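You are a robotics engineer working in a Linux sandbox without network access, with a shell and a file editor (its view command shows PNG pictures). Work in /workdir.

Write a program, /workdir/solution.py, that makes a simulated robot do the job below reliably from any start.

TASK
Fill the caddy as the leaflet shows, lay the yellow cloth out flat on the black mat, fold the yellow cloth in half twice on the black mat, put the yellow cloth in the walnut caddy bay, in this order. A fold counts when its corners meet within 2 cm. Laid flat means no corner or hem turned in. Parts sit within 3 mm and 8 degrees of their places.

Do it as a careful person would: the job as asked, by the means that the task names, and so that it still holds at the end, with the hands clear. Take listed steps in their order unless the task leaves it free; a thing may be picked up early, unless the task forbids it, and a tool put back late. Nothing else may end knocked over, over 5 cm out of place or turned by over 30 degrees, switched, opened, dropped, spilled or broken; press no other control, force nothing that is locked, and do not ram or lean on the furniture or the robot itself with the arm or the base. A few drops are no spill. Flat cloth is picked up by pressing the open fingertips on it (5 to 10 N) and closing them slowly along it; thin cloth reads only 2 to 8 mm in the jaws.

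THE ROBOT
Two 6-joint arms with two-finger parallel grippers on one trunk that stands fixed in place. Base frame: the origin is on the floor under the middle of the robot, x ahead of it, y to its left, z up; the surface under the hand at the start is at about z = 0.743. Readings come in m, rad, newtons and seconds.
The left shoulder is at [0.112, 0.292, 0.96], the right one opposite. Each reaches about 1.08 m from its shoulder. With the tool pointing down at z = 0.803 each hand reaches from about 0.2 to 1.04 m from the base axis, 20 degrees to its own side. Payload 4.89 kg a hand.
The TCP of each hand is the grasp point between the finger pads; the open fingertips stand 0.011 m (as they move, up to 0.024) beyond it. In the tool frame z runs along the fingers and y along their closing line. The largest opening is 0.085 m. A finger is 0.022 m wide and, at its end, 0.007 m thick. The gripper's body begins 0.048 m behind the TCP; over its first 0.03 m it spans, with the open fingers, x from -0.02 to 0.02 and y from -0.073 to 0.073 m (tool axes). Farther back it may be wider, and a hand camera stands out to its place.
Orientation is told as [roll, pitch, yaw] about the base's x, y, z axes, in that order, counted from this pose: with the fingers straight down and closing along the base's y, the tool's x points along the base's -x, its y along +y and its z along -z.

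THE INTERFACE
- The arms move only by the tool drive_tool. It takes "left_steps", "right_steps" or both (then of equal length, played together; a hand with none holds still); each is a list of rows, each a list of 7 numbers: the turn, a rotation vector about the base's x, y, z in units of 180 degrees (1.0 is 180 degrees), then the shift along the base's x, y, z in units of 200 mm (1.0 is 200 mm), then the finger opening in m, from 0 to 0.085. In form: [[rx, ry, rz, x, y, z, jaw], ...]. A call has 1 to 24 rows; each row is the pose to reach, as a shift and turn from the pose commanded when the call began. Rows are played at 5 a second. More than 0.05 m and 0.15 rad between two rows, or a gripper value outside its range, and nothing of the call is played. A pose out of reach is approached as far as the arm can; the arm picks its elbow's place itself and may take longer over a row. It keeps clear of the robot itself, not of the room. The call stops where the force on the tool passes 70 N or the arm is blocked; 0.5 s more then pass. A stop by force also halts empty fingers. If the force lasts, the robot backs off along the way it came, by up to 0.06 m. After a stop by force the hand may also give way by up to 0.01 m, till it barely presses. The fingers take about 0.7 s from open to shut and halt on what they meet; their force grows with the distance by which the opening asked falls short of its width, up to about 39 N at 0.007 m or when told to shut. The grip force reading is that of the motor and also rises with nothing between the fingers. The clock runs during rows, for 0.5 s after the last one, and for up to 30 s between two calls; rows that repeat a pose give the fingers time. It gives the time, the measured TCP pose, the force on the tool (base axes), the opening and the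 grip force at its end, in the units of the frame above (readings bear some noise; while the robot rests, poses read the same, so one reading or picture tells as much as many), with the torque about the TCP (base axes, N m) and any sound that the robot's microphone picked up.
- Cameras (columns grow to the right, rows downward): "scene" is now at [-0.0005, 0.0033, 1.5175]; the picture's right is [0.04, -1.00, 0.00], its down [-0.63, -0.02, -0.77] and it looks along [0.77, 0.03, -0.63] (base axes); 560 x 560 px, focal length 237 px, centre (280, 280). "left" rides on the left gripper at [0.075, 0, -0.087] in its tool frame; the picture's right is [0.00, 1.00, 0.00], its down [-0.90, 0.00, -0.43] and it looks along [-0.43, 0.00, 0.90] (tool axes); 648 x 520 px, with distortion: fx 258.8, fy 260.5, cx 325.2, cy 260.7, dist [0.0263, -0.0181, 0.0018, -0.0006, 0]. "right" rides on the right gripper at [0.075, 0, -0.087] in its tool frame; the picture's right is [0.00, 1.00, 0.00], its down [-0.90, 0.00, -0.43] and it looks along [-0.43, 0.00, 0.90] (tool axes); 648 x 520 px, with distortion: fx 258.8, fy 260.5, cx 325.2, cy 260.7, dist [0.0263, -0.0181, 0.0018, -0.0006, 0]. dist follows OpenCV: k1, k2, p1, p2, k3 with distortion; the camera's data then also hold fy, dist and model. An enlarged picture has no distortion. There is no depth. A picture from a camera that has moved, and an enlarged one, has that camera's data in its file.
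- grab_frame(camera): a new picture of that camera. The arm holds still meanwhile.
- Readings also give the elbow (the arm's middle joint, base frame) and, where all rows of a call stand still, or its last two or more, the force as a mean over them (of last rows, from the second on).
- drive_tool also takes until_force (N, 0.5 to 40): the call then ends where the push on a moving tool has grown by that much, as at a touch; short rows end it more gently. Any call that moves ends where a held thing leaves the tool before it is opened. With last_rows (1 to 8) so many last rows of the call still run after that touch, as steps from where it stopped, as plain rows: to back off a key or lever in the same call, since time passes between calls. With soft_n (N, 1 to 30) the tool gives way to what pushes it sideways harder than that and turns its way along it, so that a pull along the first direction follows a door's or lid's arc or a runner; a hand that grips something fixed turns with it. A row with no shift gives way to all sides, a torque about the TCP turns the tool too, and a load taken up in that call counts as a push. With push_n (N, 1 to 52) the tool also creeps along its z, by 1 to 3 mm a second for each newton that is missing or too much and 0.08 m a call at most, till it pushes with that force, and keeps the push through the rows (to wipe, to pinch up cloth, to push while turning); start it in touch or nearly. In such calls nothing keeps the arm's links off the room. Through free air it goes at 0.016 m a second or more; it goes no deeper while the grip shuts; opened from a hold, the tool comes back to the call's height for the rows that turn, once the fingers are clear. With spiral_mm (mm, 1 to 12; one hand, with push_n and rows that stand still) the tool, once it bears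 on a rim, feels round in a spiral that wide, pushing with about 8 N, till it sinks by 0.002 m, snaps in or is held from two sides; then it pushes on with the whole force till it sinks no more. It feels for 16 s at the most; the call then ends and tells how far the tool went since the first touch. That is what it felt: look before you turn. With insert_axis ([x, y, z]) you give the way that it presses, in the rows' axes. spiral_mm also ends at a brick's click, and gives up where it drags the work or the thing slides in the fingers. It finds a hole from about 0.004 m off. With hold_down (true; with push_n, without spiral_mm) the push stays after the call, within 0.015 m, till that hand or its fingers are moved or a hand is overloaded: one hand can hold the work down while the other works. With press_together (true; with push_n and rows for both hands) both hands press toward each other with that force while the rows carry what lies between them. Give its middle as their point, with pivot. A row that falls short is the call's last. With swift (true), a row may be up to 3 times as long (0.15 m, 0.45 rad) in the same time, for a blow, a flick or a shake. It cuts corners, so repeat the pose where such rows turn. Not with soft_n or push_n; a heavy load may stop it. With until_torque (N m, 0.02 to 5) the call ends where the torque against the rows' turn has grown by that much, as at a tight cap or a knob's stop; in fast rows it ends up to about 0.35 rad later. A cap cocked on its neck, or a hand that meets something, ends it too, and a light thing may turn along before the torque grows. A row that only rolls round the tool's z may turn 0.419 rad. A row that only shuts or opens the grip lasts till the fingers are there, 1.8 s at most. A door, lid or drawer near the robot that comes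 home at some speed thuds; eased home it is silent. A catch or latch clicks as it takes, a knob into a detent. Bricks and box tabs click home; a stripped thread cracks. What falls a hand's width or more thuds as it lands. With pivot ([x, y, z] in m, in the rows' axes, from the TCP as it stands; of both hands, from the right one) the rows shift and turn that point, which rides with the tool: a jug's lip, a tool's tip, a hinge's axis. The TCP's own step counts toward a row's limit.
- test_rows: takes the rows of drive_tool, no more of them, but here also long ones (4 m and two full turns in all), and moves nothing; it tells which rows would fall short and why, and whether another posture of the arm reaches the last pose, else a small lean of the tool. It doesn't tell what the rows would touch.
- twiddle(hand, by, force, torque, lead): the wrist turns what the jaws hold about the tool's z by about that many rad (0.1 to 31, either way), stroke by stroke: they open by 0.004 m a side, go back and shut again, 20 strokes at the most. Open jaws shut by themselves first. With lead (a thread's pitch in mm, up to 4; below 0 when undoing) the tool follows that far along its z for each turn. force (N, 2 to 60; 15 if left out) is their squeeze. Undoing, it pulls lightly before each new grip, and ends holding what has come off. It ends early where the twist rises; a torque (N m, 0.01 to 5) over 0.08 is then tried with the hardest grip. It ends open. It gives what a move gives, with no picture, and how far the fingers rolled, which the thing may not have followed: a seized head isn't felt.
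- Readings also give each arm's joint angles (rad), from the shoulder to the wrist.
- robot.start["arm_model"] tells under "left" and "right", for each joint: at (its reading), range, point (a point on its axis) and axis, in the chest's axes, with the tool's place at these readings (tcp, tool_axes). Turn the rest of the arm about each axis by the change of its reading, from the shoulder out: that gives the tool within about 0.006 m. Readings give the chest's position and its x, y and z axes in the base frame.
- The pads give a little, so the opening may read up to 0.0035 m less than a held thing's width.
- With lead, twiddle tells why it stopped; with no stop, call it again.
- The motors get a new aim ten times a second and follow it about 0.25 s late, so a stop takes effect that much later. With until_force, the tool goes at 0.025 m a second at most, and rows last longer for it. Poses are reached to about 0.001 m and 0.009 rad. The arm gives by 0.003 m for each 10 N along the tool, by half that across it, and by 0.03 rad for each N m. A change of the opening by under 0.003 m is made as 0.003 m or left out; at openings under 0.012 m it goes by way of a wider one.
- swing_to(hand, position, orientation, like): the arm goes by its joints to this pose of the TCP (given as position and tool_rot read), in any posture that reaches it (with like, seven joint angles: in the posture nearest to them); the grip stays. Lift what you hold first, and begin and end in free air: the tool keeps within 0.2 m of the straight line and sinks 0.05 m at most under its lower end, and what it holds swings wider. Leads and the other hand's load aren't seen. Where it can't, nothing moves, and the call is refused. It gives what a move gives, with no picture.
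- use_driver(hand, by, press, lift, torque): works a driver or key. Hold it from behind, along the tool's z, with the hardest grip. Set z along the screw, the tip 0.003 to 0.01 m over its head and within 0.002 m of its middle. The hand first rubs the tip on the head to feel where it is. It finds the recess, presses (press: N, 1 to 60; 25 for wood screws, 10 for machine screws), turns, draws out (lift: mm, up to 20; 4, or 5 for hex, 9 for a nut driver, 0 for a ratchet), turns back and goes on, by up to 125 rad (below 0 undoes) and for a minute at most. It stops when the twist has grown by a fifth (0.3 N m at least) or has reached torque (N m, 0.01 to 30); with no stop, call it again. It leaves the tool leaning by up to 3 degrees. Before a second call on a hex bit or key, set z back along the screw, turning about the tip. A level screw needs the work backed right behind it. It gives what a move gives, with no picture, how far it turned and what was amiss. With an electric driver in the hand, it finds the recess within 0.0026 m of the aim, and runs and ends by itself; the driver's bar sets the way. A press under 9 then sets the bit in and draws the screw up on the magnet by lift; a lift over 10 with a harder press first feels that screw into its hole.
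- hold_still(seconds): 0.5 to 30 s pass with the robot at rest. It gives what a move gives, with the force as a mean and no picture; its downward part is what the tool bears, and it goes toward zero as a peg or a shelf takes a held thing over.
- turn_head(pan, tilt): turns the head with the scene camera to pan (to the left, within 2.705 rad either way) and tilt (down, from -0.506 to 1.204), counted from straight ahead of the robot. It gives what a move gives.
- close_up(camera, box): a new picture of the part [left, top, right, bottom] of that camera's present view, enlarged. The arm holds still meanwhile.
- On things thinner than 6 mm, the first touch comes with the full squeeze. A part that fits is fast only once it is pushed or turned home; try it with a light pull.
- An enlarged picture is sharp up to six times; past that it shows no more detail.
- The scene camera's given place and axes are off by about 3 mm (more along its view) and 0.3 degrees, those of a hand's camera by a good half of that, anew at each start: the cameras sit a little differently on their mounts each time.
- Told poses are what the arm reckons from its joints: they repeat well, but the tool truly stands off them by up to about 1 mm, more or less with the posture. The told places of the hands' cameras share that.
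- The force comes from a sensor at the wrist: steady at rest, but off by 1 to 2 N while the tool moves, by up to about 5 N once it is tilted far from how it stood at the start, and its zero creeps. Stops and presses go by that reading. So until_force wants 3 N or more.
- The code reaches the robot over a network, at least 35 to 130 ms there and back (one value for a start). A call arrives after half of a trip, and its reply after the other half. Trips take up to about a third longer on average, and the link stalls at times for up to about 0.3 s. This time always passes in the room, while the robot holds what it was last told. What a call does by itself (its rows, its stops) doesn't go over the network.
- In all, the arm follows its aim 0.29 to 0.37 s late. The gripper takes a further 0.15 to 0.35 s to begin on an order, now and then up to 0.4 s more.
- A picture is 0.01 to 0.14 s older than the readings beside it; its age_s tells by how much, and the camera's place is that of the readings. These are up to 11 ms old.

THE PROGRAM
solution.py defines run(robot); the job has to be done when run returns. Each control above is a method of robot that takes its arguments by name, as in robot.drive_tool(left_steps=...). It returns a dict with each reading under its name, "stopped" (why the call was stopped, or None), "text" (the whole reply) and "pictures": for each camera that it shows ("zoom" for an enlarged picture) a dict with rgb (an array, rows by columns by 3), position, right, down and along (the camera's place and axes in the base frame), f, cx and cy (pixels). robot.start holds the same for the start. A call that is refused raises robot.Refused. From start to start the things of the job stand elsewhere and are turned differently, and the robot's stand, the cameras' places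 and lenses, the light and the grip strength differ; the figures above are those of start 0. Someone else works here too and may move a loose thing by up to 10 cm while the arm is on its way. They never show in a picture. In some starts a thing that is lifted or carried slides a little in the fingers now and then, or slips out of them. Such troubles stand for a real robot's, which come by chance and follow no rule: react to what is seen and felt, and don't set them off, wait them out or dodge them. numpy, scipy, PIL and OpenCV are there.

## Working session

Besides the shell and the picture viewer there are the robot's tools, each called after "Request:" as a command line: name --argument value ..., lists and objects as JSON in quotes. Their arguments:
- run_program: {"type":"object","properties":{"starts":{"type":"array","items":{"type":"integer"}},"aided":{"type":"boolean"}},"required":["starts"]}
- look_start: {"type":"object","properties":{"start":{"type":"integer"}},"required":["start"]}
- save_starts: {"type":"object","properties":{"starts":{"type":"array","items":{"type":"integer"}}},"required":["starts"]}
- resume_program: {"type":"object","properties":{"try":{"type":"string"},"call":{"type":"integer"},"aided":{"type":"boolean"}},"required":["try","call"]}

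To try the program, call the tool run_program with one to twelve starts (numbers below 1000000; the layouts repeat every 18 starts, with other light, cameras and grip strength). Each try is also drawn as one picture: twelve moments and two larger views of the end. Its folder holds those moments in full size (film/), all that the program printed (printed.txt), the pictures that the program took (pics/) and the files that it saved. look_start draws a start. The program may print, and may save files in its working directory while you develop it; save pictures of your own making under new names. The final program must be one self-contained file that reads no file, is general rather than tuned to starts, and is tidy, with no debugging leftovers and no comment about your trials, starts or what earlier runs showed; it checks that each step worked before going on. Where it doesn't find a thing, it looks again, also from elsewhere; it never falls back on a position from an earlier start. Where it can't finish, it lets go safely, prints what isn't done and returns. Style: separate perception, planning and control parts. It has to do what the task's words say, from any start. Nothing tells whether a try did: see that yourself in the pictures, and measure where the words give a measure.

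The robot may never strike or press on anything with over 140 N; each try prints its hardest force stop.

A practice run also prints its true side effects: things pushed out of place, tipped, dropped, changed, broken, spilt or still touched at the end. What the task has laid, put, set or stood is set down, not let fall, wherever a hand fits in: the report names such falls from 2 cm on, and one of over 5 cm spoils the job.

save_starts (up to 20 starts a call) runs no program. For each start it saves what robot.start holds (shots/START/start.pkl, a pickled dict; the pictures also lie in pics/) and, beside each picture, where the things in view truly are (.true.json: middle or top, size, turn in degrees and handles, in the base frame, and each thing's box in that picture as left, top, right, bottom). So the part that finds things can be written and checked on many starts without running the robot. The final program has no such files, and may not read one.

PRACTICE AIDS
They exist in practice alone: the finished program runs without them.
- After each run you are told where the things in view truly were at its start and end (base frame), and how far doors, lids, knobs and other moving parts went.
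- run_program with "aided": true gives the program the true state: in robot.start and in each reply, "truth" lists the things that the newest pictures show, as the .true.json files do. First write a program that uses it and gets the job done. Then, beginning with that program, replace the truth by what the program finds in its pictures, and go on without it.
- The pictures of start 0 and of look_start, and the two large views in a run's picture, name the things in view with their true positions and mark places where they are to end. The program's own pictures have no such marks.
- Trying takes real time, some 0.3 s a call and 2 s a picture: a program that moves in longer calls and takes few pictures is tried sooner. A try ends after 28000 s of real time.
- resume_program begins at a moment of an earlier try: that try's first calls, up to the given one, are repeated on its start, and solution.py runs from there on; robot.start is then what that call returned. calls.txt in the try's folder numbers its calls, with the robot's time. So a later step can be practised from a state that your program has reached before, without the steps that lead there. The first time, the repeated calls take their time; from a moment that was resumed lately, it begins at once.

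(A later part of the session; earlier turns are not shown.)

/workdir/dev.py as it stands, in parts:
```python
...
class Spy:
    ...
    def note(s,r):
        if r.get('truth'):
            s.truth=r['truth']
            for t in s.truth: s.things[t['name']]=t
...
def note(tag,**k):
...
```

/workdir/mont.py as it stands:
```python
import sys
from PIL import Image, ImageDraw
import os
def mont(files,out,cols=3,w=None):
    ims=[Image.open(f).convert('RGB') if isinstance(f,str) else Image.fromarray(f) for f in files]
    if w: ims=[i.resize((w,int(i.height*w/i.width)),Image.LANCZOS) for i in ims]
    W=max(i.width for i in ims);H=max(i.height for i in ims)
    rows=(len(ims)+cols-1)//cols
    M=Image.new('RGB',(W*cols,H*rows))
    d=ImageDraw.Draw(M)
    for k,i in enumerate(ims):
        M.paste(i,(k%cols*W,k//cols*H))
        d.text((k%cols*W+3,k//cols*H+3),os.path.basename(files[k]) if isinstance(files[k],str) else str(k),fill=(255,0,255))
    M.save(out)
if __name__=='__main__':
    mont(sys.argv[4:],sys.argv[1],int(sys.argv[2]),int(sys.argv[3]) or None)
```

Request:
run_program --starts '[0,6,9,22]' --aided true

```text
start 0: the program ran to its end; ended at 1156 s after 588 calls; force stops 0; side effects: none; picture: runs/012_start0/film.png
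truly, at the start (base frame, m): table oil bottle middle [0.774, 0.377, 0.784], turned -178.0 degrees; wood soap bottle middle [0.806, 0.225, 0.78], turned -103.0 degrees; touch up pen middle [0.813, 0.435, 0.792], turned -90.0 degrees; cork block middle [0.894, 0.285, 0.763], turned 140.0 degrees; wax tin middle [0.736, 0.256, 0.758], turned 47.0 degrees; wax applicator middle [0.879, 0.463, 0.765], turned 92.0 degrees; filler stick middle [0.839, 0.501, 0.766], turned -176.0 degrees; filler stick middle [0.669, 0.337, 0.766], turned -126.0 degrees; filler stick middle [0.958, 0.379, 0.766], turned -73.0 degrees; yellow cloth middle [0.576, 0.372, 0.762], its own corners [[0.529, 0.411, 0.741], [0.563, 0.317, 0.741], [0.535, 0.358, 0.789], [0.609, 0.491, 0.741]], 20% lying open; black mat top [0.662, 0.015, 0.743], turned -90.0 degrees; walnut caddy bay top [0.601, -0.305, 0.746], turned -90.0 degrees; pen holder middle [0.747, 0.435, 0.752], turned -90.0 degrees; walnut caddy middle [0.657, -0.305, 0.757], turned -90.0 degrees
truly, at the end (base frame, m): table oil bottle middle [0.785, -0.227, 0.802], turned 171.0 degrees; wood soap bottle middle [0.787, -0.283, 0.798], turned -73.0 degrees; touch up pen middle [0.79, -0.332, 0.802], turned -91.0 degrees; cork block middle [0.789, -0.38, 0.781], turned 90.0 degrees; wax tin middle [0.766, 0.188, 0.766], turned -16.0 degrees; wax applicator middle [0.734, -0.283, 0.783], turned 92.0 degrees; filler stick middle [0.73, -0.327, 0.784], turned 180.0 degrees; filler stick middle [0.73, -0.359, 0.784], turned 180.0 degrees; filler stick middle [0.611, -0.29, 0.752], turned -172.0 degrees; yellow cloth middle [0.576, 0.372, 0.762], its own corners [[0.529, 0.411, 0.741], [0.563, 0.317, 0.741], [0.535, 0.358, 0.789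], [0.609, 0.491, 0.741]], 20% lying open; black mat top [0.662, 0.015, 0.743], turned -90.0 degrees; walnut caddy bay top [0.6, -0.301, 0.746], turned -91.0 degrees; walnut caddy middle [0.656, -0.302, 0.757], turned -91.0 degrees; leaflet middle [1.008, -0.028, 0.873], turned -91.0 degrees

start 6: the program ran to its end; ended at 896 s after 464 calls; force stops 0; side effects: none; picture: runs/012_start6/film.png
truly, at the start (base frame, m): table oil bottle middle [0.791, 0.485, 0.784], turned 80.0 degrees; wood soap bottle middle [0.807, 0.309, 0.78], turned -165.0 degrees; touch up pen middle [0.956, 0.398, 0.792], turned -90.0 degrees; cork block middle [1.002, 0.328, 0.763], turned 175.0 degrees; wax tin middle [0.697, 0.238, 0.758], turned -19.0 degrees; wax applicator middle [0.649, 0.487, 0.765], turned -101.0 degrees; filler stick middle [0.844, 0.464, 0.746], turned 6.0 degrees; filler stick middle [0.814, 0.255, 0.766], turned 158.0 degrees; filler stick middle [0.957, 0.209, 0.766], turned -39.0 degrees; yellow cloth middle [0.591, 0.372, 0.76], its own corners [[0.557, 0.365, 0.741], [0.623, 0.286, 0.741], [0.545, 0.329, 0.758], [0.639, 0.479, 0.766]], 20% lying open; black mat top [0.712, -0.035, 0.743], turned -90.0 degrees; walnut caddy bay top [0.651, -0.355, 0.746], turned -90.0 degrees
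truly, at the end (base frame, m): table oil bottle middle [0.836, -0.276, 0.802], turned 81.0 degrees; wood soap bottle middle [0.838, -0.333, 0.798], turned -120.0 degrees; touch up pen middle [0.841, -0.381, 0.802], turned -89.0 degrees; cork block middle [0.84, -0.429, 0.781], turned -90.0 degrees; wax tin middle [0.684, 0.228, 0.758], turned -42.0 degrees; wax applicator middle [0.785, -0.332, 0.783], turned -100.0 degrees; filler stick middle [0.78, -0.443, 0.784], turned 0.0 degrees; filler stick middle [0.78, -0.377, 0.784], turned -180.0 degrees; filler stick middle [0.78, -0.409, 0.784], turned 0.0 degrees; yellow cloth middle [0.591, 0.372, 0.759], its own corners [[0.557, 0.365, 0.741], [0.623, 0.286, 0.741], [0.545, 0.329, 0.758], [0.646, 0.478, 0.741]], 21% lying open; black mat top [0.712, -0.035, 0.743], turned -90.0 degrees; walnut caddy bay top [0.651, -0.35, 0.746], turned -91.0 degrees; walnut caddy middle [0.707, -0.351, 0.757], turned -91.0 degrees; leaflet middle [1.056, -0.095, 0.873], turned -95.0 degrees

start 9: the program ran to its end; ended at 623 s after 351 calls; force stops 0; side effects: none; picture: runs/012_start9/film.png
truly, at the start (base frame, m): table oil bottle middle [0.969, 0.293, 0.784], turned 84.0 degrees; wood soap bottle middle [0.787, 0.509, 0.78], turned 154.0 degrees; touch up pen middle [1.017, 0.445, 0.792], turned -85.0 degrees; cork block middle [1.065, 0.285, 0.763], turned 70.0 degrees; wax tin middle [0.834, 0.245, 0.758], turned -10.0 degrees; wax applicator middle [0.86, 0.351, 0.765], turned 169.0 degrees; filler stick middle [0.902, 0.287, 0.766], turned -119.0 degrees; filler stick middle [0.772, 0.278, 0.766], turned -164.0 degrees; yellow cloth middle [0.683, 0.343, 0.76], its own corners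 [[0.629, 0.346, 0.741], [0.673, 0.242, 0.741], [0.626, 0.295, 0.759], [0.711, 0.46, 0.741]], 22% lying open; black mat top [0.812, 0.015, 0.743], turned -90.0 degrees; walnut caddy bay top [0.751, -0.305, 0.746], turned -90.0 degrees; pen holder middle [0.951, 0.439, 0.752], turned -85.0 degrees
truly, at the end (base frame, m): table oil bottle middle [0.935, -0.228, 0.802], turned 84.0 degrees; wood soap bottle middle [0.937, -0.285, 0.798], turned -160.0 degrees; touch up pen middle [0.941, -0.333, 0.802], turned -90.0 degrees; cork block middle [0.941, -0.381, 0.781], turned 91.0 degrees; wax tin middle [0.884, -0.228, 0.776], turned -25.0 degrees; wax applicator middle [0.884, -0.285, 0.783], turned 168.0 degrees; filler stick middle [0.881, -0.362, 0.784], turned -91.0 degrees; filler stick middle [0.881, -0.395, 0.784], turned 180.0 degrees; filler stick middle [0.881, -0.329, 0.784], turned 180.0 degrees; yellow cloth middle [0.683, 0.343, 0.76], its own corners [[0.629, 0.346, 0.741], [0.673, 0.242, 0.741], [0.626, 0.295, 0.759], [0.711, 0.46, 0.741]], 22% lying open; black mat top [0.812, 0.015, 0.743], turned -90.0 degrees; walnut caddy bay top [0.751, -0.305, 0.746], turned -90.0 degrees; walnut caddy middle [0.807, -0.305, 0.757], turned -90.0 degrees

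start 22: the program ran to its end; ended at 1831 s after 918 calls; force stops 2, the hardest at 73 N; side effects: none; picture: runs/012_start22/film.png
truly, at the start (base frame, m): table oil bottle middle [0.905, 0.586, 0.784], turned 81.0 degrees; wood soap bottle middle [0.968, 0.547, 0.78], turned -161.0 degrees; touch up pen middle [0.9, 0.453, 0.792], turned -95.0 degrees; cork block middle [0.781, 0.546, 0.763], turned -55.0 degrees; wax tin middle [0.874, 0.313, 0.758], turned -114.0 degrees; wax applicator middle [1.094, 0.405, 0.765], turned 1.0 degrees; filler stick middle [0.773, 0.304, 0.766], turned 63.0 degrees; filler stick middle [0.783, 0.27, 0.766], turned 39.0 degrees; filler stick middle [0.959, 0.347, 0.766], turned 80.0 degrees; yellow cloth middle [0.699, 0.384, 0.762], its own corners [[0.639, 0.388, 0.741], [0.692, 0.307, 0.74], [0.654, 0.358, 0.781], [0.712, 0.508, 0.741]], 22% lying open; black mat top [0.762, 0.065, 0.743], turned -90.0 degrees; walnut caddy bay top [0.701, -0.255, 0.746], turned -90.0 degrees; pen holder middle [0.834, 0.458, 0.752], turned -95.0 degrees; walnut caddy middle [0.757, -0.255, 0.757], turned -90.0 degrees
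truly, at the end (base frame, m): table oil bottle middle [0.686, -0.02, 0.76], turned 155.0 degrees; wood soap bottle middle [0.692, 0.115, 0.757], turned -174.0 degrees; touch up pen middle [0.67, 0.047, 0.75], turned 122.0 degrees; cork block middle [0.839, 0.139, 0.754], turned -83.0 degrees; wax tin middle [0.874, 0.313, 0.758], turned -114.0 degrees; wax applicator middle [1.147, 0.35, 0.765], turned 3.0 degrees; filler stick middle [0.728, 0.074, 0.749], turned 174.0 degrees; filler stick middle [0.801, 0.245, 0.749], turned 44.0 degrees; filler stick middle [0.738, 0.019, 0.749], turned 36.0 degrees; yellow cloth middle [0.699, 0.384, 0.762], its own corners [[0.639, 0.388, 0.741], [0.692, 0.307, 0.74], [0.654, 0.358, 0.781], [0.712, 0.508, 0.741]], 22% lying open; black mat top [0.762, 0.065, 0.743], turned -90.0 degrees; walnut caddy bay top [0.701, -0.255, 0.746], turned -90.0 degrees; leaflet middle [1.124, 0.055, 0.873], turned -88.0 degrees
```

```bash
cd /workdir
grep '>>' runs/012_start9/log.txt | cut -c1-210 | head -60
```

```text
>> 0 survey pen holder up [0.951  0.4408 0.752 ] 21691 3.12 no truth
>> 0 survey cork block up [1.066  0.2858 0.763 ] 5623 2.87 true-est [-1.  -0.8  0. ] tilt 0 yaw 70.0 (est 159)
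>> 0 survey applicator up [0.8605 0.3528 0.765 ] 3894 2.96 true-est [-0.5 -1.8  0. ] tilt 0 yaw 169.0 (est 0)
>> 0 survey soap bottle up [0.7875 0.5118 0.78  ] 3050 2.81 true-est [-0.5 -2.8  0. ] tilt 0 yaw 154.0 (est 0)
>> 0 survey oil bottle up [0.9695 0.2943 0.784 ] 1957 1.43 true-est [-0.5 -1.3  0. ] tilt 0 yaw 84.0 (est 0)
>> 0 survey wax tin up [0.8345 0.2468 0.758 ] 1933 1.05 true-est [-0.5 -1.8  0. ] tilt 0 yaw -10.0 (est 0)
>> 0 survey filler stick up [0.902  0.2883 0.766 ] 641 1.3 true-est [ 0.  -1.3  0. ] tilt 0 yaw -119.0 (est 68)
>> 0 survey filler stick up [0.916  0.2518 0.766 ] 514 1.19 true-est [ 0.  -0.8  0. ] tilt 0 yaw -59.0 (est 31)
>> 0 survey pen up [1.0172 0.4456 0.792 ] 512 1.63 true-est [-0.2 -0.6  0. ] tilt 0 yaw -85.0 (est 5)
>> 0 survey filler stick up [0.7715 0.2793 0.766 ] 327 0.75 true-est [ 0.5 -1.3  0. ] tilt 0 yaw -164.0 (est 13)
>> plan {'name': 'oil bottle', 'hand': 'left', 'into': False, 'cost': np.float64(0.3959077062876663), 'jaw': 0.05}
>> 1 close oil bottle up [0.969  0.2941 0.784 ] 1858 1.59 true-est [ 0.  -1.1  0. ] tilt 0 yaw 84.0 (est 0)
>> 1 picked oil bottle {'hand': 'left'} w 0.0336  
>> 2 carried oil bottle {'hand': 'left', 'stopped': None} w 0.0336 true-est [ 0.5 -0.2 -0.1] tilt 0 yaw 84.0 (est -0) 
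>> 3 put oil bottle {'hand': 'left', 'gap': np.float64(0.00029669191468140177)} w 0.0424 true-est [ 0.1 -0.1  0. ] tilt 0 yaw 84.0 (est 0) goal true-est [0.4 0.1 0. ] tilt 0 yaw 84.0 (est 0)
>> plan {'name': 'oil bottle', 'hand': 'right', 'into': True, 'cost': np.float64(0.14822721853327137), 'jaw': 0.05}
>> 4 close oil bottle up [ 0.7614 -0.0044  0.787 ] 829 0.79 true-est [0.6 0.4 0. ] tilt 0 yaw 84.0 (est 0)
>> 4 picked oil bottle {'hand': 'right'} w 0.0336  
>> 5 carried oil bottle {'hand': 'right', 'stopped': None} w 0.0336 true-est [1.2 0.9 0. ] tilt 0 yaw 84.0 (est -0) 
>> touch {'rest': array([-0.0006, -0.0002, -0.0014])}
>> 6 put oil bottle {'hand': 'right', 'gap': np.float64(-0.0014009400657233329)} w 0.0424 true-est [ 0.9  0.4 -1. ] tilt 0 yaw 84.0 (est -0) goal true-est [ 0.3  0.3 -1. ] tilt 0 yaw 84.0 (est -0)
>> plan {'name': 'soap bottle', 'hand': 'left', 'into': False, 'cost': np.float64(0.13955153851644556), 'jaw': 0.044}
>> 7 close soap bottle up [0.787  0.5101 0.78  ] 2186 2.69 true-est [ 0.  -1.1  0. ] tilt 0 yaw 154.0 (est 0)
>> 7 picked soap bottle {'hand': 'left'} w 0.0276  
>> 8 carried soap bottle {'hand': 'left', 'stopped': None} w 0.0276 true-est [-0.1 -0.3  0.2] tilt 0 yaw 154.0 (est -0) 
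>> 9 put soap bottle {'hand': 'left', 'gap': np.float64(9.940037665134849e-05)} w 0.0364 true-est [-0.7 -0.6  0. ] tilt 0 yaw 154.0 (est 0) goal true-est [-0.6 -0.9  0. ] tilt 0 yaw 154.0 (est 0)
>> plan {'name': 'soap bottle', 'hand': 'right', 'into': True, 'cost': np.float64(0.18947334056494078), 'jaw': 0.044}
>> 10 close soap bottle up [ 0.761  -0.0052  0.783 ] 1474 1.86 true-est [0.  0.2 0. ] tilt 0 yaw 154.0 (est 0)
>> 10 picked soap bottle {'hand': 'right'} w 0.0276  
>> 11 carried soap bottle {'hand': 'right', 'stopped': None} w 0.0276 true-est [0.7 0.4 0.3] tilt 1 yaw -160.0 (est 45) 
>> touch {'rest': array([-0.0001,  0.    , -0.0007])}
>> 12 put soap bottle {'hand': 'right', 'gap': np.float64(-0.0006982714215324481)} w 0.0364 true-est [ 0.5  0.8 -1. ] tilt 0 yaw -160.0 (est 45) goal true-est [ 0.5  0.5 -1. ] tilt 0 yaw -160.0 (est 45)
>> plan {'name': 'cork block', 'hand': 'left', 'into': False, 'cost': np.float64(1.2041684608072067), 'jaw': 0.066}
>> 13 close cork block up [1.0665 0.2863 0.763 ] 6524 3.41 true-est [-1.5 -1.3  0. ] tilt 0 yaw 70.0 (est 159)
>> 13 picked cork block {'hand': 'left'} w 0.05  
>> 14 carried cork block {'hand': 'left', 'stopped': None} w 0.05 true-est [-0.9  0.5  0.3] tilt 0 yaw 60.0 (est 150) 
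>> 15 put cork block {'hand': 'left', 'gap': np.float64(3.070695364759679e-06)} w 0.058 true-est [-0.5  0.7  0. ] tilt 0 yaw 60.0 (est 150) goal true-est [-1.6  0.1  0. ] tilt 0 yaw 60.0 (est 150)
>> plan {'name': 'cork block', 'hand': 'right', 'into': True, 'cost': np.float64(0.2233343638421748), 'jaw': 0.038}
>> 16 close cork block up [ 0.76  -0.005  0.766] 2736 2.71 true-est [-0.  1.  0.] tilt 0 yaw 60.0 (est 150)
>> 16 picked cork block {'hand': 'right'} w 0.022  
>> 17 carried cork block {'hand': 'right', 'stopped': None} w 0.022 true-est [ 0.1  1.7 -0.1] tilt 0 yaw 90.0 (est -180) 
>> touch {'rest': array([ 0.0002, -0.    , -0.0011])}
>> 18 put cork block {'hand': 'right', 'gap': np.float64(-0.0011003419752200205)} w 0.03 true-est [ 0.5  0.9 -1. ] tilt 0 yaw 90.0 (est 180) goal true-est [ 0.6  1.  -1. ] tilt 0 yaw 90.0 (est 180)
>> plan {'name': 'pen', 'hand': 'left', 'into': False, 'cost': np.float64(0.566609323944948), 'jaw': 0.03}
>> 19 close pen up [1.0167 0.4454 0.792 ] 851 1.61 true-est [ 0.3 -0.4  0. ] tilt 0 yaw -85.0 (est 5)
>> 19 picked pen {'hand': 'left'} w 0.0144  
>> 20 carried pen {'hand': 'left', 'stopped': None} w 0.0144 true-est [ 0.4 -0.6  0.3] tilt 0 yaw -89.0 (est 0) 
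>> 21 put pen {'hand': 'left', 'gap': np.float64(-7.831365078647679e-08)} w 0.0228 true-est [0.2 0.4 0. ] tilt 0 yaw -89.0 (est 0) goal true-est [0.4 0.1 0. ] tilt 0 yaw -89.0 (est 0)
>> plan {'name': 'pen', 'hand': 'right', 'into': True, 'cost': np.float64(0.07295923305278573), 'jaw': 0.03}
>> 22 close pen up [ 0.7618 -0.0049  0.787 ] 620 1.5 true-est [0.2 0.9 0. ] tilt 0 yaw -89.0 (est 0)
>> 22 picked pen {'hand': 'right'} w 0.0144  
>> 23 carried pen {'hand': 'right', 'stopped': None} w 0.0144 true-est [0.2 0.8 0.1] tilt 0 yaw -90.0 (est -1) 
>> touch {'rest': array([-0.    ,  0.    , -0.0012])}
>> 24 put pen {'hand': 'right', 'gap': np.float64(-0.0011993031772995488)} w 0.022 true-est [ 0.2  0.6 -1. ] tilt 0 yaw -90.0 (est -0) goal true-est [ 0.6  0.7 -1. ] tilt 0 yaw -90.0 (est -0)
>> plan {'name': 'applicator', 'hand': 'left', 'into': False, 'cost': np.float64(0.11847087753702235), 'jaw': 0.041}
>> 25 close applicator up [0.86   0.3513 0.765 ] 3664 3.46 true-est [ 0.  -0.3  0. ] tilt 0 yaw 169.0 (est 0)
>> 25 picked applicator {'hand': 'left'} w 0.0252  
>> 26 carried applicator {'hand': 'left', 'stopped': None} w 0.0252 true-est [-0.2  0.5  0.5] tilt 0 yaw 169.0 (est 0) 
>> 27 put applicator {'hand': 'left', 'gap': np.float64(-0.00029999999999985594)} w 0.0336 true-est [ 0. -0.  0.] tilt 0 yaw 169.0 (est 0) goal true-est [0.4 0.1 0. ] tilt 0 yaw 169.0 (est 0)
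>> plan {'name': 'applicator', 'hand': 'right', 'into': True, 'cost': np.float64(0.11470948701687442), 'jaw': 0.041}
```

```bash
cd /workdir && cat > lg.sh <<'E'
#!/bin/bash
# lg.sh rundir : compact event log
grep -E '>>|STOP' runs/$1/log.txt | sed -E "s/np.float64\(([-0-9.e]{1,6})[-0-9e]*\)/\1/g; s/'//g; s/true-est/d/g; s/hand: //; s/name: //; s/^>> //; s/ real [0-9.]+//; s/ +/ /g" | cut -c1-${2:-170}
E
chmod +x lg.sh; ./lg.sh 012_start0 | grep -v -E "picked|plan" | sed -n '11,200p' | grep -v "survey [a-z]* *[a-z]* up" | head -90
```

```text
2 carried oil bottle {left, stopped: None} w 0.0331 d [ 1.4 -6.1 -2.1] tilt 35 yaw -173.0 (est 0) 
#49 drive_tool t=87.4 {until_force: 3.5} | left n=9 [0.6129, -0.0074, 0.7986] [0.005, 0.002, -1.313] w=0.0331 g=36.0 F=[0.3, -0.3, 0.9] STOP stopped in row 4 (left hand):
3 put oil bottle {left, gap: 0.0031} w 0.0426 d [ 9.2 -36.1 -27. ] tilt 90 yaw -165.0 (est 0) goal d [ 9. -36.9 -27. ] tilt 90 yaw -165.0 (est 0)
4 close oil bottle up [ 0.6078 -0.0239 0.787 ] -1583 -1.64 d [ 14.2 -19.1 -27. ] tilt 90 yaw -165.0 (est 0)
5 survey oil bottle LYING [ 0.6234 -0.0438 0.76 ] 1075 1.25 d [-1.4 0.8 0. ] tilt 90 yaw -165.0 (est -76)
5 survey filler stick LYING [0.7549 0.6217 0.7465] 460 1.72 d [ 84.1 -120.7 19.5] tilt 0 yaw -176.0 (est -1)
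6 close oil bottle LYING [ 0.6224 -0.0433 0.76 ] 2288 1.03 d [-0.4 0.3 0. ] tilt 90 yaw -165.0 (est -76)
7 carried oil bottle {left, stopped: None} w 0.0331 d [ 0. -1.2 -0.4] tilt 1 yaw 171.0 (est -90) 
#86 drive_tool t=161.1 {until_force: 3.5} | left n=9 [0.6131, 0.0034, 0.793] [-0.007, -0.967, -1.553] w=0.0331 g=37.1 F=[-2.4, -1.4, 1.0] STOP stopped in row 7 (left hand
8 put oil bottle {left, gap: 0.0004} w 0.0426 d [-0.1 -0.9 0. ] tilt 0 yaw 171.0 (est -90) goal d [-0. -0.9 0. ] tilt 0 yaw 171.0 (est -90)
9 close oil bottle up [ 0.6131 -0.0073 0.787 ] 735 0.69 d [-0.1 0.3 0. ] tilt 0 yaw 171.0 (est -90)
10 carried oil bottle {right, stopped: None} w 0.0334 d [-0.1 0.4 -0.4] tilt 0 yaw 171.0 (est -90) 
#107 drive_tool t=196.6 {until_force: 4} | right n=15 [0.7855, -0.2295, 0.8259] [-0.002, 0.005, 0.525] w=0.0334 g=37.9 F=[0.0, -0.1, -1.1] STOP stopped in row 6 (right ha
touch {rest: array([-0.0001, -0.0002, 0.0135])}
spiral {rest: array([ 0.0002, -0. , -0.0012]), text: time: 215.0\nleft_position: [0.4798, 0.5002, 1.0602]\nleft_tool_rot: [0.002, 0.0, -0.004]\nleft_wrist_force: [0.6, 0.
11 put oil bottle {right, gap: -0.001} w 0.0426 d [ 0.5 0.6 -1. ] tilt 0 yaw 171.0 (est -90) goal d [ 0.7 0.5 -1. ] tilt 0 yaw 171.0 (est -90)
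12 close soap bottle up [0.8074 0.2245 0.78 ] 1647 2.13 d [-1.4 0.5 0. ] tilt 0 yaw -103.0 (est 0)
13 carried soap bottle {left, stopped: None} w 0.0277 d [-1.3 -0.1 0.6] tilt 0 yaw -103.0 (est -0) 
#126 drive_tool t=246.5 {until_force: 3.5} | left n=9 [0.6137, -0.0057, 0.7903] [-0.003, 0.0, 0.0] w=0.0277 g=36.5 F=[-0.2, 0.0, 0.5] STOP stopped in row 7 (left hand): t
14 put soap bottle {left, gap: -2.373} w 0.0365 d [-1.2 -0.3 0. ] tilt 0 yaw -103.0 (est 0) goal d [-1. 0.1 0. ] tilt 0 yaw -103.0 (est 0)
15 close soap bottle up [ 0.612 -0.0062 0.783 ] 1267 1.58 d [0. 0.2 0. ] tilt 0 yaw -103.0 (est 0)
16 carried soap bottle {right, stopped: None} w 0.0277 d [ 0.8 0.4 -0.2] tilt 0 yaw -73.0 (est 30) 
#144 drive_tool t=279.5 {until_force: 4} | right n=15 [0.7868, -0.2853, 0.8195] [-0.002, -0.002, 1.041] w=0.0277 g=37.1 F=[-0.6, -0.4, -0.5] STOP stopped in row 6 (right 
touch {rest: array([-0.0003, 0.0003, 0.0141])}
spiral {rest: array([-0.0005, 0.0003, -0.0008]), text: time: 298.1\nleft_position: [0.4801, 0.5001, 1.0605]\nleft_tool_rot: [-0.003, 0.0, -0.002]\nleft_wrist_force: [0.4,
17 put soap bottle {right, gap: -0.000} w 0.0365 d [ 0.3 0.6 -1. ] tilt 0 yaw -73.0 (est 30) goal d [-0.1 0.7 -1. ] tilt 0 yaw -73.0 (est 30)
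18 close cork block up [0.8954 0.284 0.763 ] 3199 3.19 d [-1.4 1. 0. ] tilt 0 yaw 140.0 (est 50)
19 carried cork block {left, stopped: None} w 0.022 d [-1. -0. -2.] tilt 1 yaw 150.0 (est 60) 
#160 drive_tool t=326.7 {until_force: 3.5} | left n=9 [0.6136, -0.006, 0.7896] [-0.012, 0.002, -0.526] w=0.022 g=37.3 F=[1.2, -0.1, 1.3] STOP stopped in row 5 (left hand)
20 put cork block {left, gap: 0.0025} w 0.0308 d [-1.2 0.1 0. ] tilt 0 yaw 150.0 (est 60) goal d [-1. 0.1 0. ] tilt 0 yaw 150.0 (est 60)
21 close cork block up [ 0.612 -0.0066 0.766 ] 2810 2.77 d [0. 0.6 0. ] tilt 0 yaw 150.0 (est 60)
22 carried cork block {right, stopped: None} w 0.022 d [ 0.2 1.4 -0.4] tilt 0 yaw 90.0 (est 0) 
#178 drive_tool t=358.2 {until_force: 4} | right n=15 [0.791, -0.3825, 0.8178] [0.007, -0.007, -1.565] w=0.022 g=38.2 F=[0.3, -0.2, 0.5] STOP stopped in row 5 (right hand
touch {rest: array([ 0.0002, -0.0002, 0.0149])}
#179 drive_tool t=364.6 {push_n: 9, spiral_mm: 4, insert_axis: [0, 0, -1]} | right n=8 [0.7881, -0.383, 0.8016] [-0.002, -0.007, -1.573] w=0.022 g=37.1 F=[-0.3, -0.5, 1.1
spiral {rest: array([-0.0027, -0.0007, -0.0013]), text: time: 364.6\nleft_position: [0.4793, 0.5, 1.0597]\nleft_tool_rot: [0.0, -0.002, 0.003]\nleft_wrist_force: [0.6, -0
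23 put cork block {right, gap: -0.001} w 0.0308 d [ 0.1 1. -1. ] tilt 0 yaw 90.0 (est -0) goal d [-2.8 0.2 -1. ] tilt 0 yaw 90.0 (est -0)
24 close pen up [0.8144 0.4342 0.792 ] 498 1.24 d [-1.4 0.8 0. ] tilt 0 yaw -90.0 (est 0)
25 carried pen {left, stopped: None} w 0.0144 d [-1.6 -0.7 -0.2] tilt 0 yaw -90.0 (est -0) 
#198 drive_tool t=396.8 {until_force: 3.5} | left n=9 [0.6139, -0.0067, 0.8224] [0.002, 0.007, 0.251] w=0.0144 g=34.9 F=[0.1, -0.2, 0.8] STOP stopped in row 7 (left hand)
26 put pen {left, gap: -1.901} w 0.0224 d [-1.3 -0. 0. ] tilt 0 yaw -90.0 (est 0) goal d [-1. -0.9 0. ] tilt 0 yaw -90.0 (est 0)
27 close pen up [ 0.612 -0.0072 0.787 ] 558 1.34 d [-0. 0.2 0. ] tilt 0 yaw -90.0 (est 0)
28 carried pen {right, stopped: None} w 0.0141 d [0.3 0. 0.5] tilt 0 yaw -90.0 (est 0) 
#219 drive_tool t=431.3 {until_force: 4} | right n=15 [0.7917, -0.3329, 0.8545] [0.005, 0.002, 0.515] w=0.0141 g=38.5 F=[0.5, -0.5, -0.1] STOP stopped in row 6 (right han
touch {rest: array([0.0006, 0.001 , 0.0149])}
#220 drive_tool t=437.0 {push_n: 9, spiral_mm: 4, insert_axis: [0, 0, -1]} | right n=8 [0.7897, -0.3327, 0.8386] [-0.004, 0.012, 0.515] w=0.0141 g=38.9 F=[0.1, 0.6, 0.6] 
spiral {rest: array([-0.0014, 0.0012, -0.001 ]), text: time: 437.0\nleft_position: [0.4799, 0.5005, 1.0596]\nleft_tool_rot: [0.005, 0.003, 0.002]\nleft_wrist_force: [0.2,
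29 put pen {right, gap: -0.000} w 0.0228 d [-0.2 0.8 -1. ] tilt 0 yaw -91.0 (est -0) goal d [-2. 0.9 -1. ] tilt 0 yaw -91.0 (est -0)
30 close applicator up [0.8802 0.4627 0.765 ] 3555 3.43 d [-1.2 0.3 0. ] tilt 0 yaw 92.0 (est 0)
31 carried applicator {left, stopped: None} w 0.0251 d [-1.2 -0.3 0.3] tilt 1 yaw 92.0 (est 1) 
#238 drive_tool t=467.4 {until_force: 3.5} | left n=9 [0.6126, -0.0054, 0.7946] [0.0, 0.013, 0.276] w=0.0251 g=37.7 F=[0.4, -0.3, 1.4] STOP stopped in row 7 (left hand): 
32 put applicator {left, gap: 0.0001} w 0.0334 d [-1.4 -0.5 0. ] tilt 0 yaw 92.0 (est 0) goal d [-2. 0.1 0. ] tilt 0 yaw 92.0 (est 0)
33 close applicator up [ 0.6114 -0.0065 0.768 ] 3057 2.92 d [-0.4 0.5 0. ] tilt 0 yaw 92.0 (est 0)
34 carried applicator {right, stopped: None} w 0.0251 d [0.3 1. 0.3] tilt 1 yaw 92.0 (est -0) 
#257 drive_tool t=498.6 {until_force: 4} | right n=15 [0.7348, -0.2852, 0.8251] [0.002, -0.002, 0.517] w=0.0251 g=37.1 F=[0.7, -0.3, 0.7] STOP stopped in row 6 (right han
touch {rest: array([-0.0001, 0.0005, 0.0147])}
#258 drive_tool t=504.3 {push_n: 9, spiral_mm: 4, insert_axis: [0, 0, -1]} | right n=8 [0.7336, -0.2834, 0.8093] [0.002, 0.005, 0.518] w=0.0251 g=38.0 F=[0.7, -0.7, 0.9] 
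spiral {rest: array([-0.0013, 0.0023, -0.0011]), text: time: 504.3\nleft_position: [0.4799, 0.4996, 1.0597]\nleft_tool_rot: [0.0, 0.002, -0.002]\nleft_wrist_force: [0.5, 
35 put applicator {right, gap: -0.001} w 0.0334 d [ 0.6 0.5 -1. ] tilt 0 yaw 92.0 (est -0) goal d [-1. 2.6 -1. ] tilt 0 yaw 92.0 (est -0)
36 survey filler stick LYING [0.7224 0.6262 0.7465] 568 1.89 d [ 116.6 -125.2 19.5] tilt 0 yaw -176.0 (est -4)
42 close filler stick up [0.8397 0.5002 0.766 ] 728 2.19 d [-0.7 0.8 0. ] tilt 0 yaw -176.0 (est 4)
43 carried filler stick {left, stopped: None} w 0.0129 d [-1.2 -0.2 -0.3] tilt 0 yaw -180.0 (est 0) 
#354 drive_tool t=696.2 {until_force: 3.5} | left n=9 [0.6128, -0.0066, 0.7915] [0.003, 0.002, 0.009] w=0.0129 g=36.7 F=[-0.1, -0.4, 1.1] STOP stopped in row 7 (left hand
44 put filler stick {left, gap: 9.7643} w 0.0209 d [-0.8 0.6 0. ] tilt 0 yaw -180.0 (est 0) goal d [-1. 0.1 0. ] tilt 0 yaw -180.0 (est 0)
45 close filler stick up [ 0.6116 -0.0071 0.769 ] 340 0.98 d [0.4 1.1 0. ] tilt 0 yaw -180.0 (est 0)
46 carried filler stick {right, stopped: None} w 0.0133 d [ 0.8 0.3 -0. ] tilt 0 yaw -180.0 (est 0) 
#375 drive_tool t=732.2 {until_force: 4} | right n=15 [0.7307, -0.3302, 0.8217] [0.0, -0.002, 0.0] w=0.0129 g=36.9 F=[0.3, 0.0, 0.6] STOP stopped in row 6 (right hand): t
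touch {rest: array([-0.0006, -0.0003, 0.015 ])}
#376 drive_tool t=738.3 {push_n: 9, spiral_mm: 4, insert_axis: [0, 0, -1]} | right n=8 [0.7296, -0.3274, 0.8058] [0.0, 0.004, -0.01] w=0.0129 g=37.3 F=[0.6, -0.8, 1.0] ST
spiral {rest: array([-0.0017, 0.0025, -0.0009]), text: time: 738.3\nleft_position: [0.4795, 0.4997, 1.0596]\nleft_tool_rot: [0.007, 0.001, -0.002]\nleft_wrist_force: [0.0
47 put filler stick {right, gap: -0.000} w 0.0209 d [ 1.1 0.4 -1. ] tilt 0 yaw 180.0 (est -0) goal d [-0.9 2.9 -1. ] tilt 0 yaw 180.0 (est -0)
48 close filler stick up [0.9594 0.3787 0.766 ] 768 2.23 d [-1.4 0.3 0. ] tilt 0 yaw -73.0 (est 16)
49 carried filler stick {left, stopped: None} w 0.0129 d [-1.1 -0.2 0. ] tilt 0 yaw -60.0 (est 30) 
#393 drive_tool t=769.7 {until_force: 3.5} | left n=9 [0.6128, -0.0065, 0.7906] [0.002, 0.005, 0.524] w=0.0129 g=35.9 F=[0.0, -0.3, 1.2] STOP stopped in row 7 (left hand)
50 put filler stick {left, gap: -0.000} w 0.0209 d [-0.9 -0.5 0. ] tilt 0 yaw -60.0 (est 30) goal d [-1. -0.9 0. ] tilt 0 yaw -60.0 (est 30)
51 close filler stick up [ 0.6124 -0.008 0.769 ] 157 0.45 d [-0.4 1. 0. ] tilt 0 yaw -60.0 (est 30)
#407 drive_tool t=796.4 {} | right n=17 [0.6043, -0.3462, 0.842] [0.0, -0.012, 0.035] w=0.0 g=31.4 F=[0.4, -0.7, -0.2] STOP stopped in row 12 (right hand): the held thing
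52 carried filler stick {right, stopped: stopped in row 12 (right hand): the held thing left the tool; the commanded pose is now the measured one} w 0.0 d [ 1.3 88.2 -47.
53 survey filler stick LYING [0.4099 0.2727 0.7465] 653 2.18 d [259.1 64.3 19.5] tilt 0 yaw -126.0 (est 105)
53 survey filler stick LYING [0.3934 0.2457 0.7465] 528 1.94 d [275.6 91.3 19.5] tilt 0 yaw -126.0 (est 105)
54 survey filler stick LYING [0.4199 0.4117 0.7465] 683 1.63 d [249.1 -74.7 19.5] tilt 0 yaw -126.0 (est 87)
54 survey filler stick LYING [0.4174 0.2707 0.7465] 656 1.81 d [251.6 66.3 19.5] tilt 0 yaw -126.0 (est 90)
55 close filler stick LYING [0.4214 0.261 0.7465] 991 1.54 d [247.6 76. 19.5] tilt 0 yaw -126.0 (est 63)
56 survey filler stick LYING [0.4319 0.4177 0.7465] 367 0.93 d [237.1 -80.7 19.5] tilt 0 yaw -126.0 (est 94)
57 close filler stick up [0.6699 0.3362 0.766 ] 729 1.87 d [-0.9 0.8 0. ] tilt 0 yaw -126.0 (est 54)
58 carried filler stick {left, stopped: None} w 0.0129 d [0.2 0. 0. ] tilt 0 yaw -150.0 (est 30) 
#467 drive_tool t=913.3 {until_force: 3.5} | left n=9 [0.6118, -0.0061, 0.7908] [-0.007, 0.006, 0.525] w=0.0129 g=37.1 F=[0.1, -0.2, 0.8] STOP stopped in row 6 (left hand
59 put filler stick {left, gap: -3.763} w 0.0209 d [0.1 0.2 0. ] tilt 0 yaw -150.0 (est 30) goal d [-1. 0.1 0. ] tilt 0 yaw -150.0 (est 30)
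60 close filler stick up [ 0.6116 -0.0065 0.769 ] 284 0.82 d [0.4 0.5 0. ] tilt 0 yaw -150.0 (est 30)
61 carried filler stick {right, stopped: None} w 0.0129 d [ 0.9 0.1 -0.9] tilt 0 yaw 180.0 (est -0) 
```

```bash
cd /workdir && ./lg.sh 012_start22 260 | head -50
```

```text
0 survey pen holder up [0.8333 0.459 0.752 ] 23146 3.14 no truth
0 survey cork block up [0.7808 0.546 0.763 ] 4905 2.74 d [ 0.2 -0. 0. ] tilt 0 yaw -55.0 (est 33)
0 survey applicator up [1.0943 0.405 0.765 ] 3941 3.12 d [-0.3 -0. 0. ] tilt 0 yaw 1.0 (est 0)
0 survey soap bottle up [0.9683 0.5475 0.78 ] 3589 2.72 d [-0.3 -0.5 0. ] tilt 0 yaw -161.0 (est 0)
0 survey oil bottle up [0.9053 0.586 0.784 ] 1933 1.54 d [-0.3 -0. 0. ] tilt 0 yaw 81.0 (est 0)
0 survey wax tin up [0.8738 0.3125 0.758 ] 1422 0.86 d [0.2 0.5 0. ] tilt 0 yaw -114.0 (est 0)
0 survey pen up [0.9006 0.4528 0.792 ] 426 1.35 d [-0.6 0.2 0. ] tilt 0 yaw -95.0 (est 175)
0 survey filler stick up [0.9593 0.3475 0.766 ] 384 0.87 d [-0.3 -0.5 0. ] tilt 0 yaw 80.0 (est 90)
plan {oil bottle, left, into: False, cost: 0.1637, jaw: 0.05}
1 close oil bottle up [0.9051 0.5858 0.784 ] 1700 1.62 d [-0.1 0.2 0. ] tilt 0 yaw 81.0 (est 0)
1 picked oil bottle {left} w 0.0335 
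2 carried oil bottle {left, stopped: None} w 0.0335 d [0.4 0.3 0.4] tilt 0 yaw 81.0 (est -0) 
#48 drive_tool t=85.0 {until_force: 3.5} | left n=9 [0.7118, 0.0444, 0.7963] [-0.002, -0.002, 0.263] w=0.0335 g=41.3 F=[-0.2, 0.4, 1.3] STOP stopped in row 6 (left hand): the force on the tool changed by as much as was asked; the c EXTRA {stopped in row 6 (lef
3 put oil bottle {left, gap: 0.0001} w 0.0425 d [-0.2 -0.5 0. ] tilt 0 yaw 81.0 (est 0) goal d [ 0.1 -0.5 0. ] tilt 0 yaw 81.0 (est 0)
plan {oil bottle, right, into: True, cost: 0.1547, jaw: 0.05}
4 close oil bottle up [0.7122 0.0437 0.787 ] -1 -0.0 d [-0.2 0.3 0. ] tilt 0 yaw 81.0 (est 0)
5 survey pen holder up [0.8338 0.459 0.752 ] 23095 3.13 no truth
5 survey cork block up [0.7808 0.546 0.763 ] 4934 2.76 d [ 0.2 -0. 0. ] tilt 0 yaw -55.0 (est 33)
5 survey applicator up [1.0943 0.405 0.765 ] 3994 3.14 d [-0.3 -0. 0. ] tilt 0 yaw 1.0 (est 0)
5 survey soap bottle up [0.9683 0.547 0.78 ] 3594 2.71 d [-0.3 -0. 0. ] tilt 0 yaw -161.0 (est 0)
5 survey wax tin up [0.8738 0.3125 0.758 ] 1423 0.85 d [0.2 0.5 0. ] tilt 0 yaw -114.0 (est 0)
5 survey pen up [0.9006 0.4528 0.792 ] 427 1.36 d [-0.6 0.2 0. ] tilt 0 yaw -95.0 (est 175)
5 survey filler stick up [0.9593 0.347 0.766 ] 403 0.92 d [-0.3 -0. 0. ] tilt 0 yaw 80.0 (est 90)
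6 survey pen holder up [0.8338 0.459 0.752 ] 23157 3.14 no truth
6 survey cork block up [0.7808 0.546 0.763 ] 4888 2.75 d [ 0.2 -0. 0. ] tilt 0 yaw -55.0 (est 33)
6 survey applicator up [1.0943 0.405 0.765 ] 3985 3.12 d [-0.3 -0. 0. ] tilt 0 yaw 1.0 (est 0)
6 survey soap bottle up [0.9683 0.547 0.78 ] 3622 2.72 d [-0.3 -0. 0. ] tilt 0 yaw -161.0 (est 0)
6 survey wax tin up [0.8738 0.3125 0.758 ] 1407 0.85 d [0.2 0.5 0. ] tilt 0 yaw -114.0 (est 0)
6 survey pen up [0.9006 0.4528 0.792 ] 418 1.34 d [-0.6 0.2 0. ] tilt 0 yaw -95.0 (est 175)
6 survey filler stick up [0.9593 0.347 0.766 ] 376 0.85 d [-0.3 -0. 0. ] tilt 0 yaw 80.0 (est 90)
6 survey filler stick up [0.7733 0.3035 0.766 ] 280 0.52 d [-0.3 0.5 0. ] tilt 0 yaw 63.0 (est 76)
7 survey pen holder up [0.8338 0.459 0.752 ] 23082 3.13 no truth
7 survey cork block up [0.7808 0.546 0.763 ] 4957 2.77 d [ 0.2 -0. 0. ] tilt 0 yaw -55.0 (est 33)
7 survey applicator up [1.0943 0.405 0.765 ] 3977 3.11 d [-0.3 -0. 0. ] tilt 0 yaw 1.0 (est 0)
7 survey soap bottle up [0.9683 0.5475 0.78 ] 3529 2.66 d [-0.3 -0.5 0. ] tilt 0 yaw -161.0 (est 0)
7 survey wax tin up [0.8738 0.3125 0.758 ] 1441 0.86 d [0.2 0.5 0. ] tilt 0 yaw -114.0 (est 0)
7 survey pen up [0.9006 0.4528 0.792 ] 432 1.38 d [-0.6 0.2 0. ] tilt 0 yaw -95.0 (est 175)
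7 survey filler stick up [0.9593 0.3475 0.766 ] 356 0.82 d [-0.3 -0.5 0. ] tilt 0 yaw 80.0 (est 1)
7 survey filler stick up [0.7733 0.3035 0.766 ] 302 0.56 d [-0.3 0.5 0. ] tilt 0 yaw 63.0 (est 76)
8 survey pen holder up [0.8343 0.459 0.752 ] 23032 3.13 no truth
8 survey cork block up [0.7808 0.546 0.763 ] 4919 2.75 d [ 0.2 -0. 0. ] tilt 0 yaw -55.0 (est 33)
8 survey soap bottle up [0.9683 0.547 0.78 ] 3622 2.72 d [-0.3 -0. 0. ] tilt 0 yaw -161.0 (est 0)
8 survey applicator up [1.0943 0.405 0.765 ] 3981 3.12 d [-0.3 -0. 0. ] tilt 0 yaw 1.0 (est 0)
8 survey wax tin up [0.8738 0.3125 0.758 ] 1405 0.85 d [0.2 0.5 0. ] tilt 0 yaw -114.0 (est 0)
8 survey pen up [0.9011 0.4528 0.792 ] 418 1.34 d [-1.1 0.2 0. ] tilt 0 yaw -95.0 (est 175)
8 survey filler stick up [0.9593 0.347 0.766 ] 378 0.86 d [-0.3 -0. 0. ] tilt 0 yaw 80.0 (est 90)
8 survey filler stick up [0.7733 0.3035 0.766 ] 274 0.5 d [-0.3 0.5 0. ] tilt 0 yaw 63.0 (est 72)
9 survey pen holder up [0.8338 0.459 0.752 ] 23107 3.14 no truth
9 survey cork block up [0.7803 0.546 0.763 ] 4950 2.76 d [ 0.7 -0. 0. ] tilt 0 yaw -55.0 (est 35)
9 survey applicator up [1.0943 0.405 0.765 ] 3979 3.1 d [-0.3 -0. 0. ] tilt 0 yaw 1.0 (est 0)
```

```bash
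cd /workdir && python mont.py pics/m.png 4 390 runs/012_start0/n00{0_survey,1_close,2_carried}.jpg runs/012_start0/n036_survey.jpg runs/012_start22/n00{0_survey,1_close,4_close,5_survey}.jpg runs/012_start0/n051_close.jpg runs/012_start0/n010_carried.jpg runs/012_start0/n046_carried.jpg runs/012_start0/n022_carried.jpg; grep -E "^#4[3-9] " runs/012_start0/log.txt | cut -c1-200; grep -A3 '^#10[78] ' runs/012_start0/log.txt | cut -c1-900 | grep -v '>>' | head -3
```

```text
#43 drive_tool real 1.1 t=77.3 {} | left n=2 [0.7741, 0.3766, 0.7924] [0.005, 0.002, -1.313] w=0.0505 g=0.1 F=[0.2, 0.2, 0.4]
#44 drive_tool real 2.4 t=79.7 {} | left n=4 [0.7741, 0.3766, 0.7924] [0.005, 0.002, -1.313] w=0.0334 g=36.6 F=[0.1, 0.1, 0.3]
#45 drive_tool real 3.2 t=83.4 {} | left n=14 [0.6127, -0.0074, 0.8195] [0.005, 0.002, -1.313] w=0.0331 g=36.8 F=[0.1, 0.2, -0.6]
#46 close_up real 0.8 t=None {'camera': 'left', 'box': [177, 211, 468, 444]}
#47 drive_tool real 1.3 t=84.7 {} | left n=2 [0.6128, -0.0073, 0.8132] [0.005, 0.002, -1.313] w=0.0331 g=36.7 F=[0.7, 0.2, -0.1]
#48 drive_tool real 1.1 t=86.0 {'until_force': 3.5} | left n=1 [0.6129, -0.0074, 0.7988] [0.005, 0.002, -1.313] w=0.0331 g=36.4 F=[-0.4, -0.5, 0.1]
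#49 drive_tool real 1.6 t=87.4 {'until_force': 3.5} | left n=9 [0.6129, -0.0074, 0.7986] [0.005, 0.002, -1.313] w=0.0331 g=36.0 F=[0.3, -0.3, 0.9] STOP stopped in row 4 (left hand): the force on the t
#107 drive_tool real 1.5 t=196.6 {'until_force': 4} | right n=15 [0.7855, -0.2295, 0.8259] [-0.002, 0.005, 0.525] w=0.0334 g=37.9 F=[0.0, -0.1, -1.1] STOP stopped in row 6 (right hand): the force on the tool changed by as much as was asked; the  EXTRA {'stopped in row 6 (right hand)': "the force on the tool changed by as much as was asked; the commanded pose now lies on the row's line, as far along as the tool got"}
#108 drive_tool real 25.0 t=215.0 {'push_n': 9, 'spiral_mm': 4, 'insert_axis': [0, 0, -1]} | right n=8 [0.7858, -0.2293, 0.8112] [-0.003, 0.005, 0.533] w=0.0334 g=37.8 F=[-2.2, -0.5, 8.5] EXTRA {'the right tool went since the first touch': [0.0001, 0.0003, 0.0]}
#109 drive_tool real 2.3 t=217.2 {} | right n=3 [0.7858, -0.2294, 0.8113] [-0.003, 0.005, 0.533] w=0.0426 g=0.1 F=[0.6, 0.2, -0.4]
```

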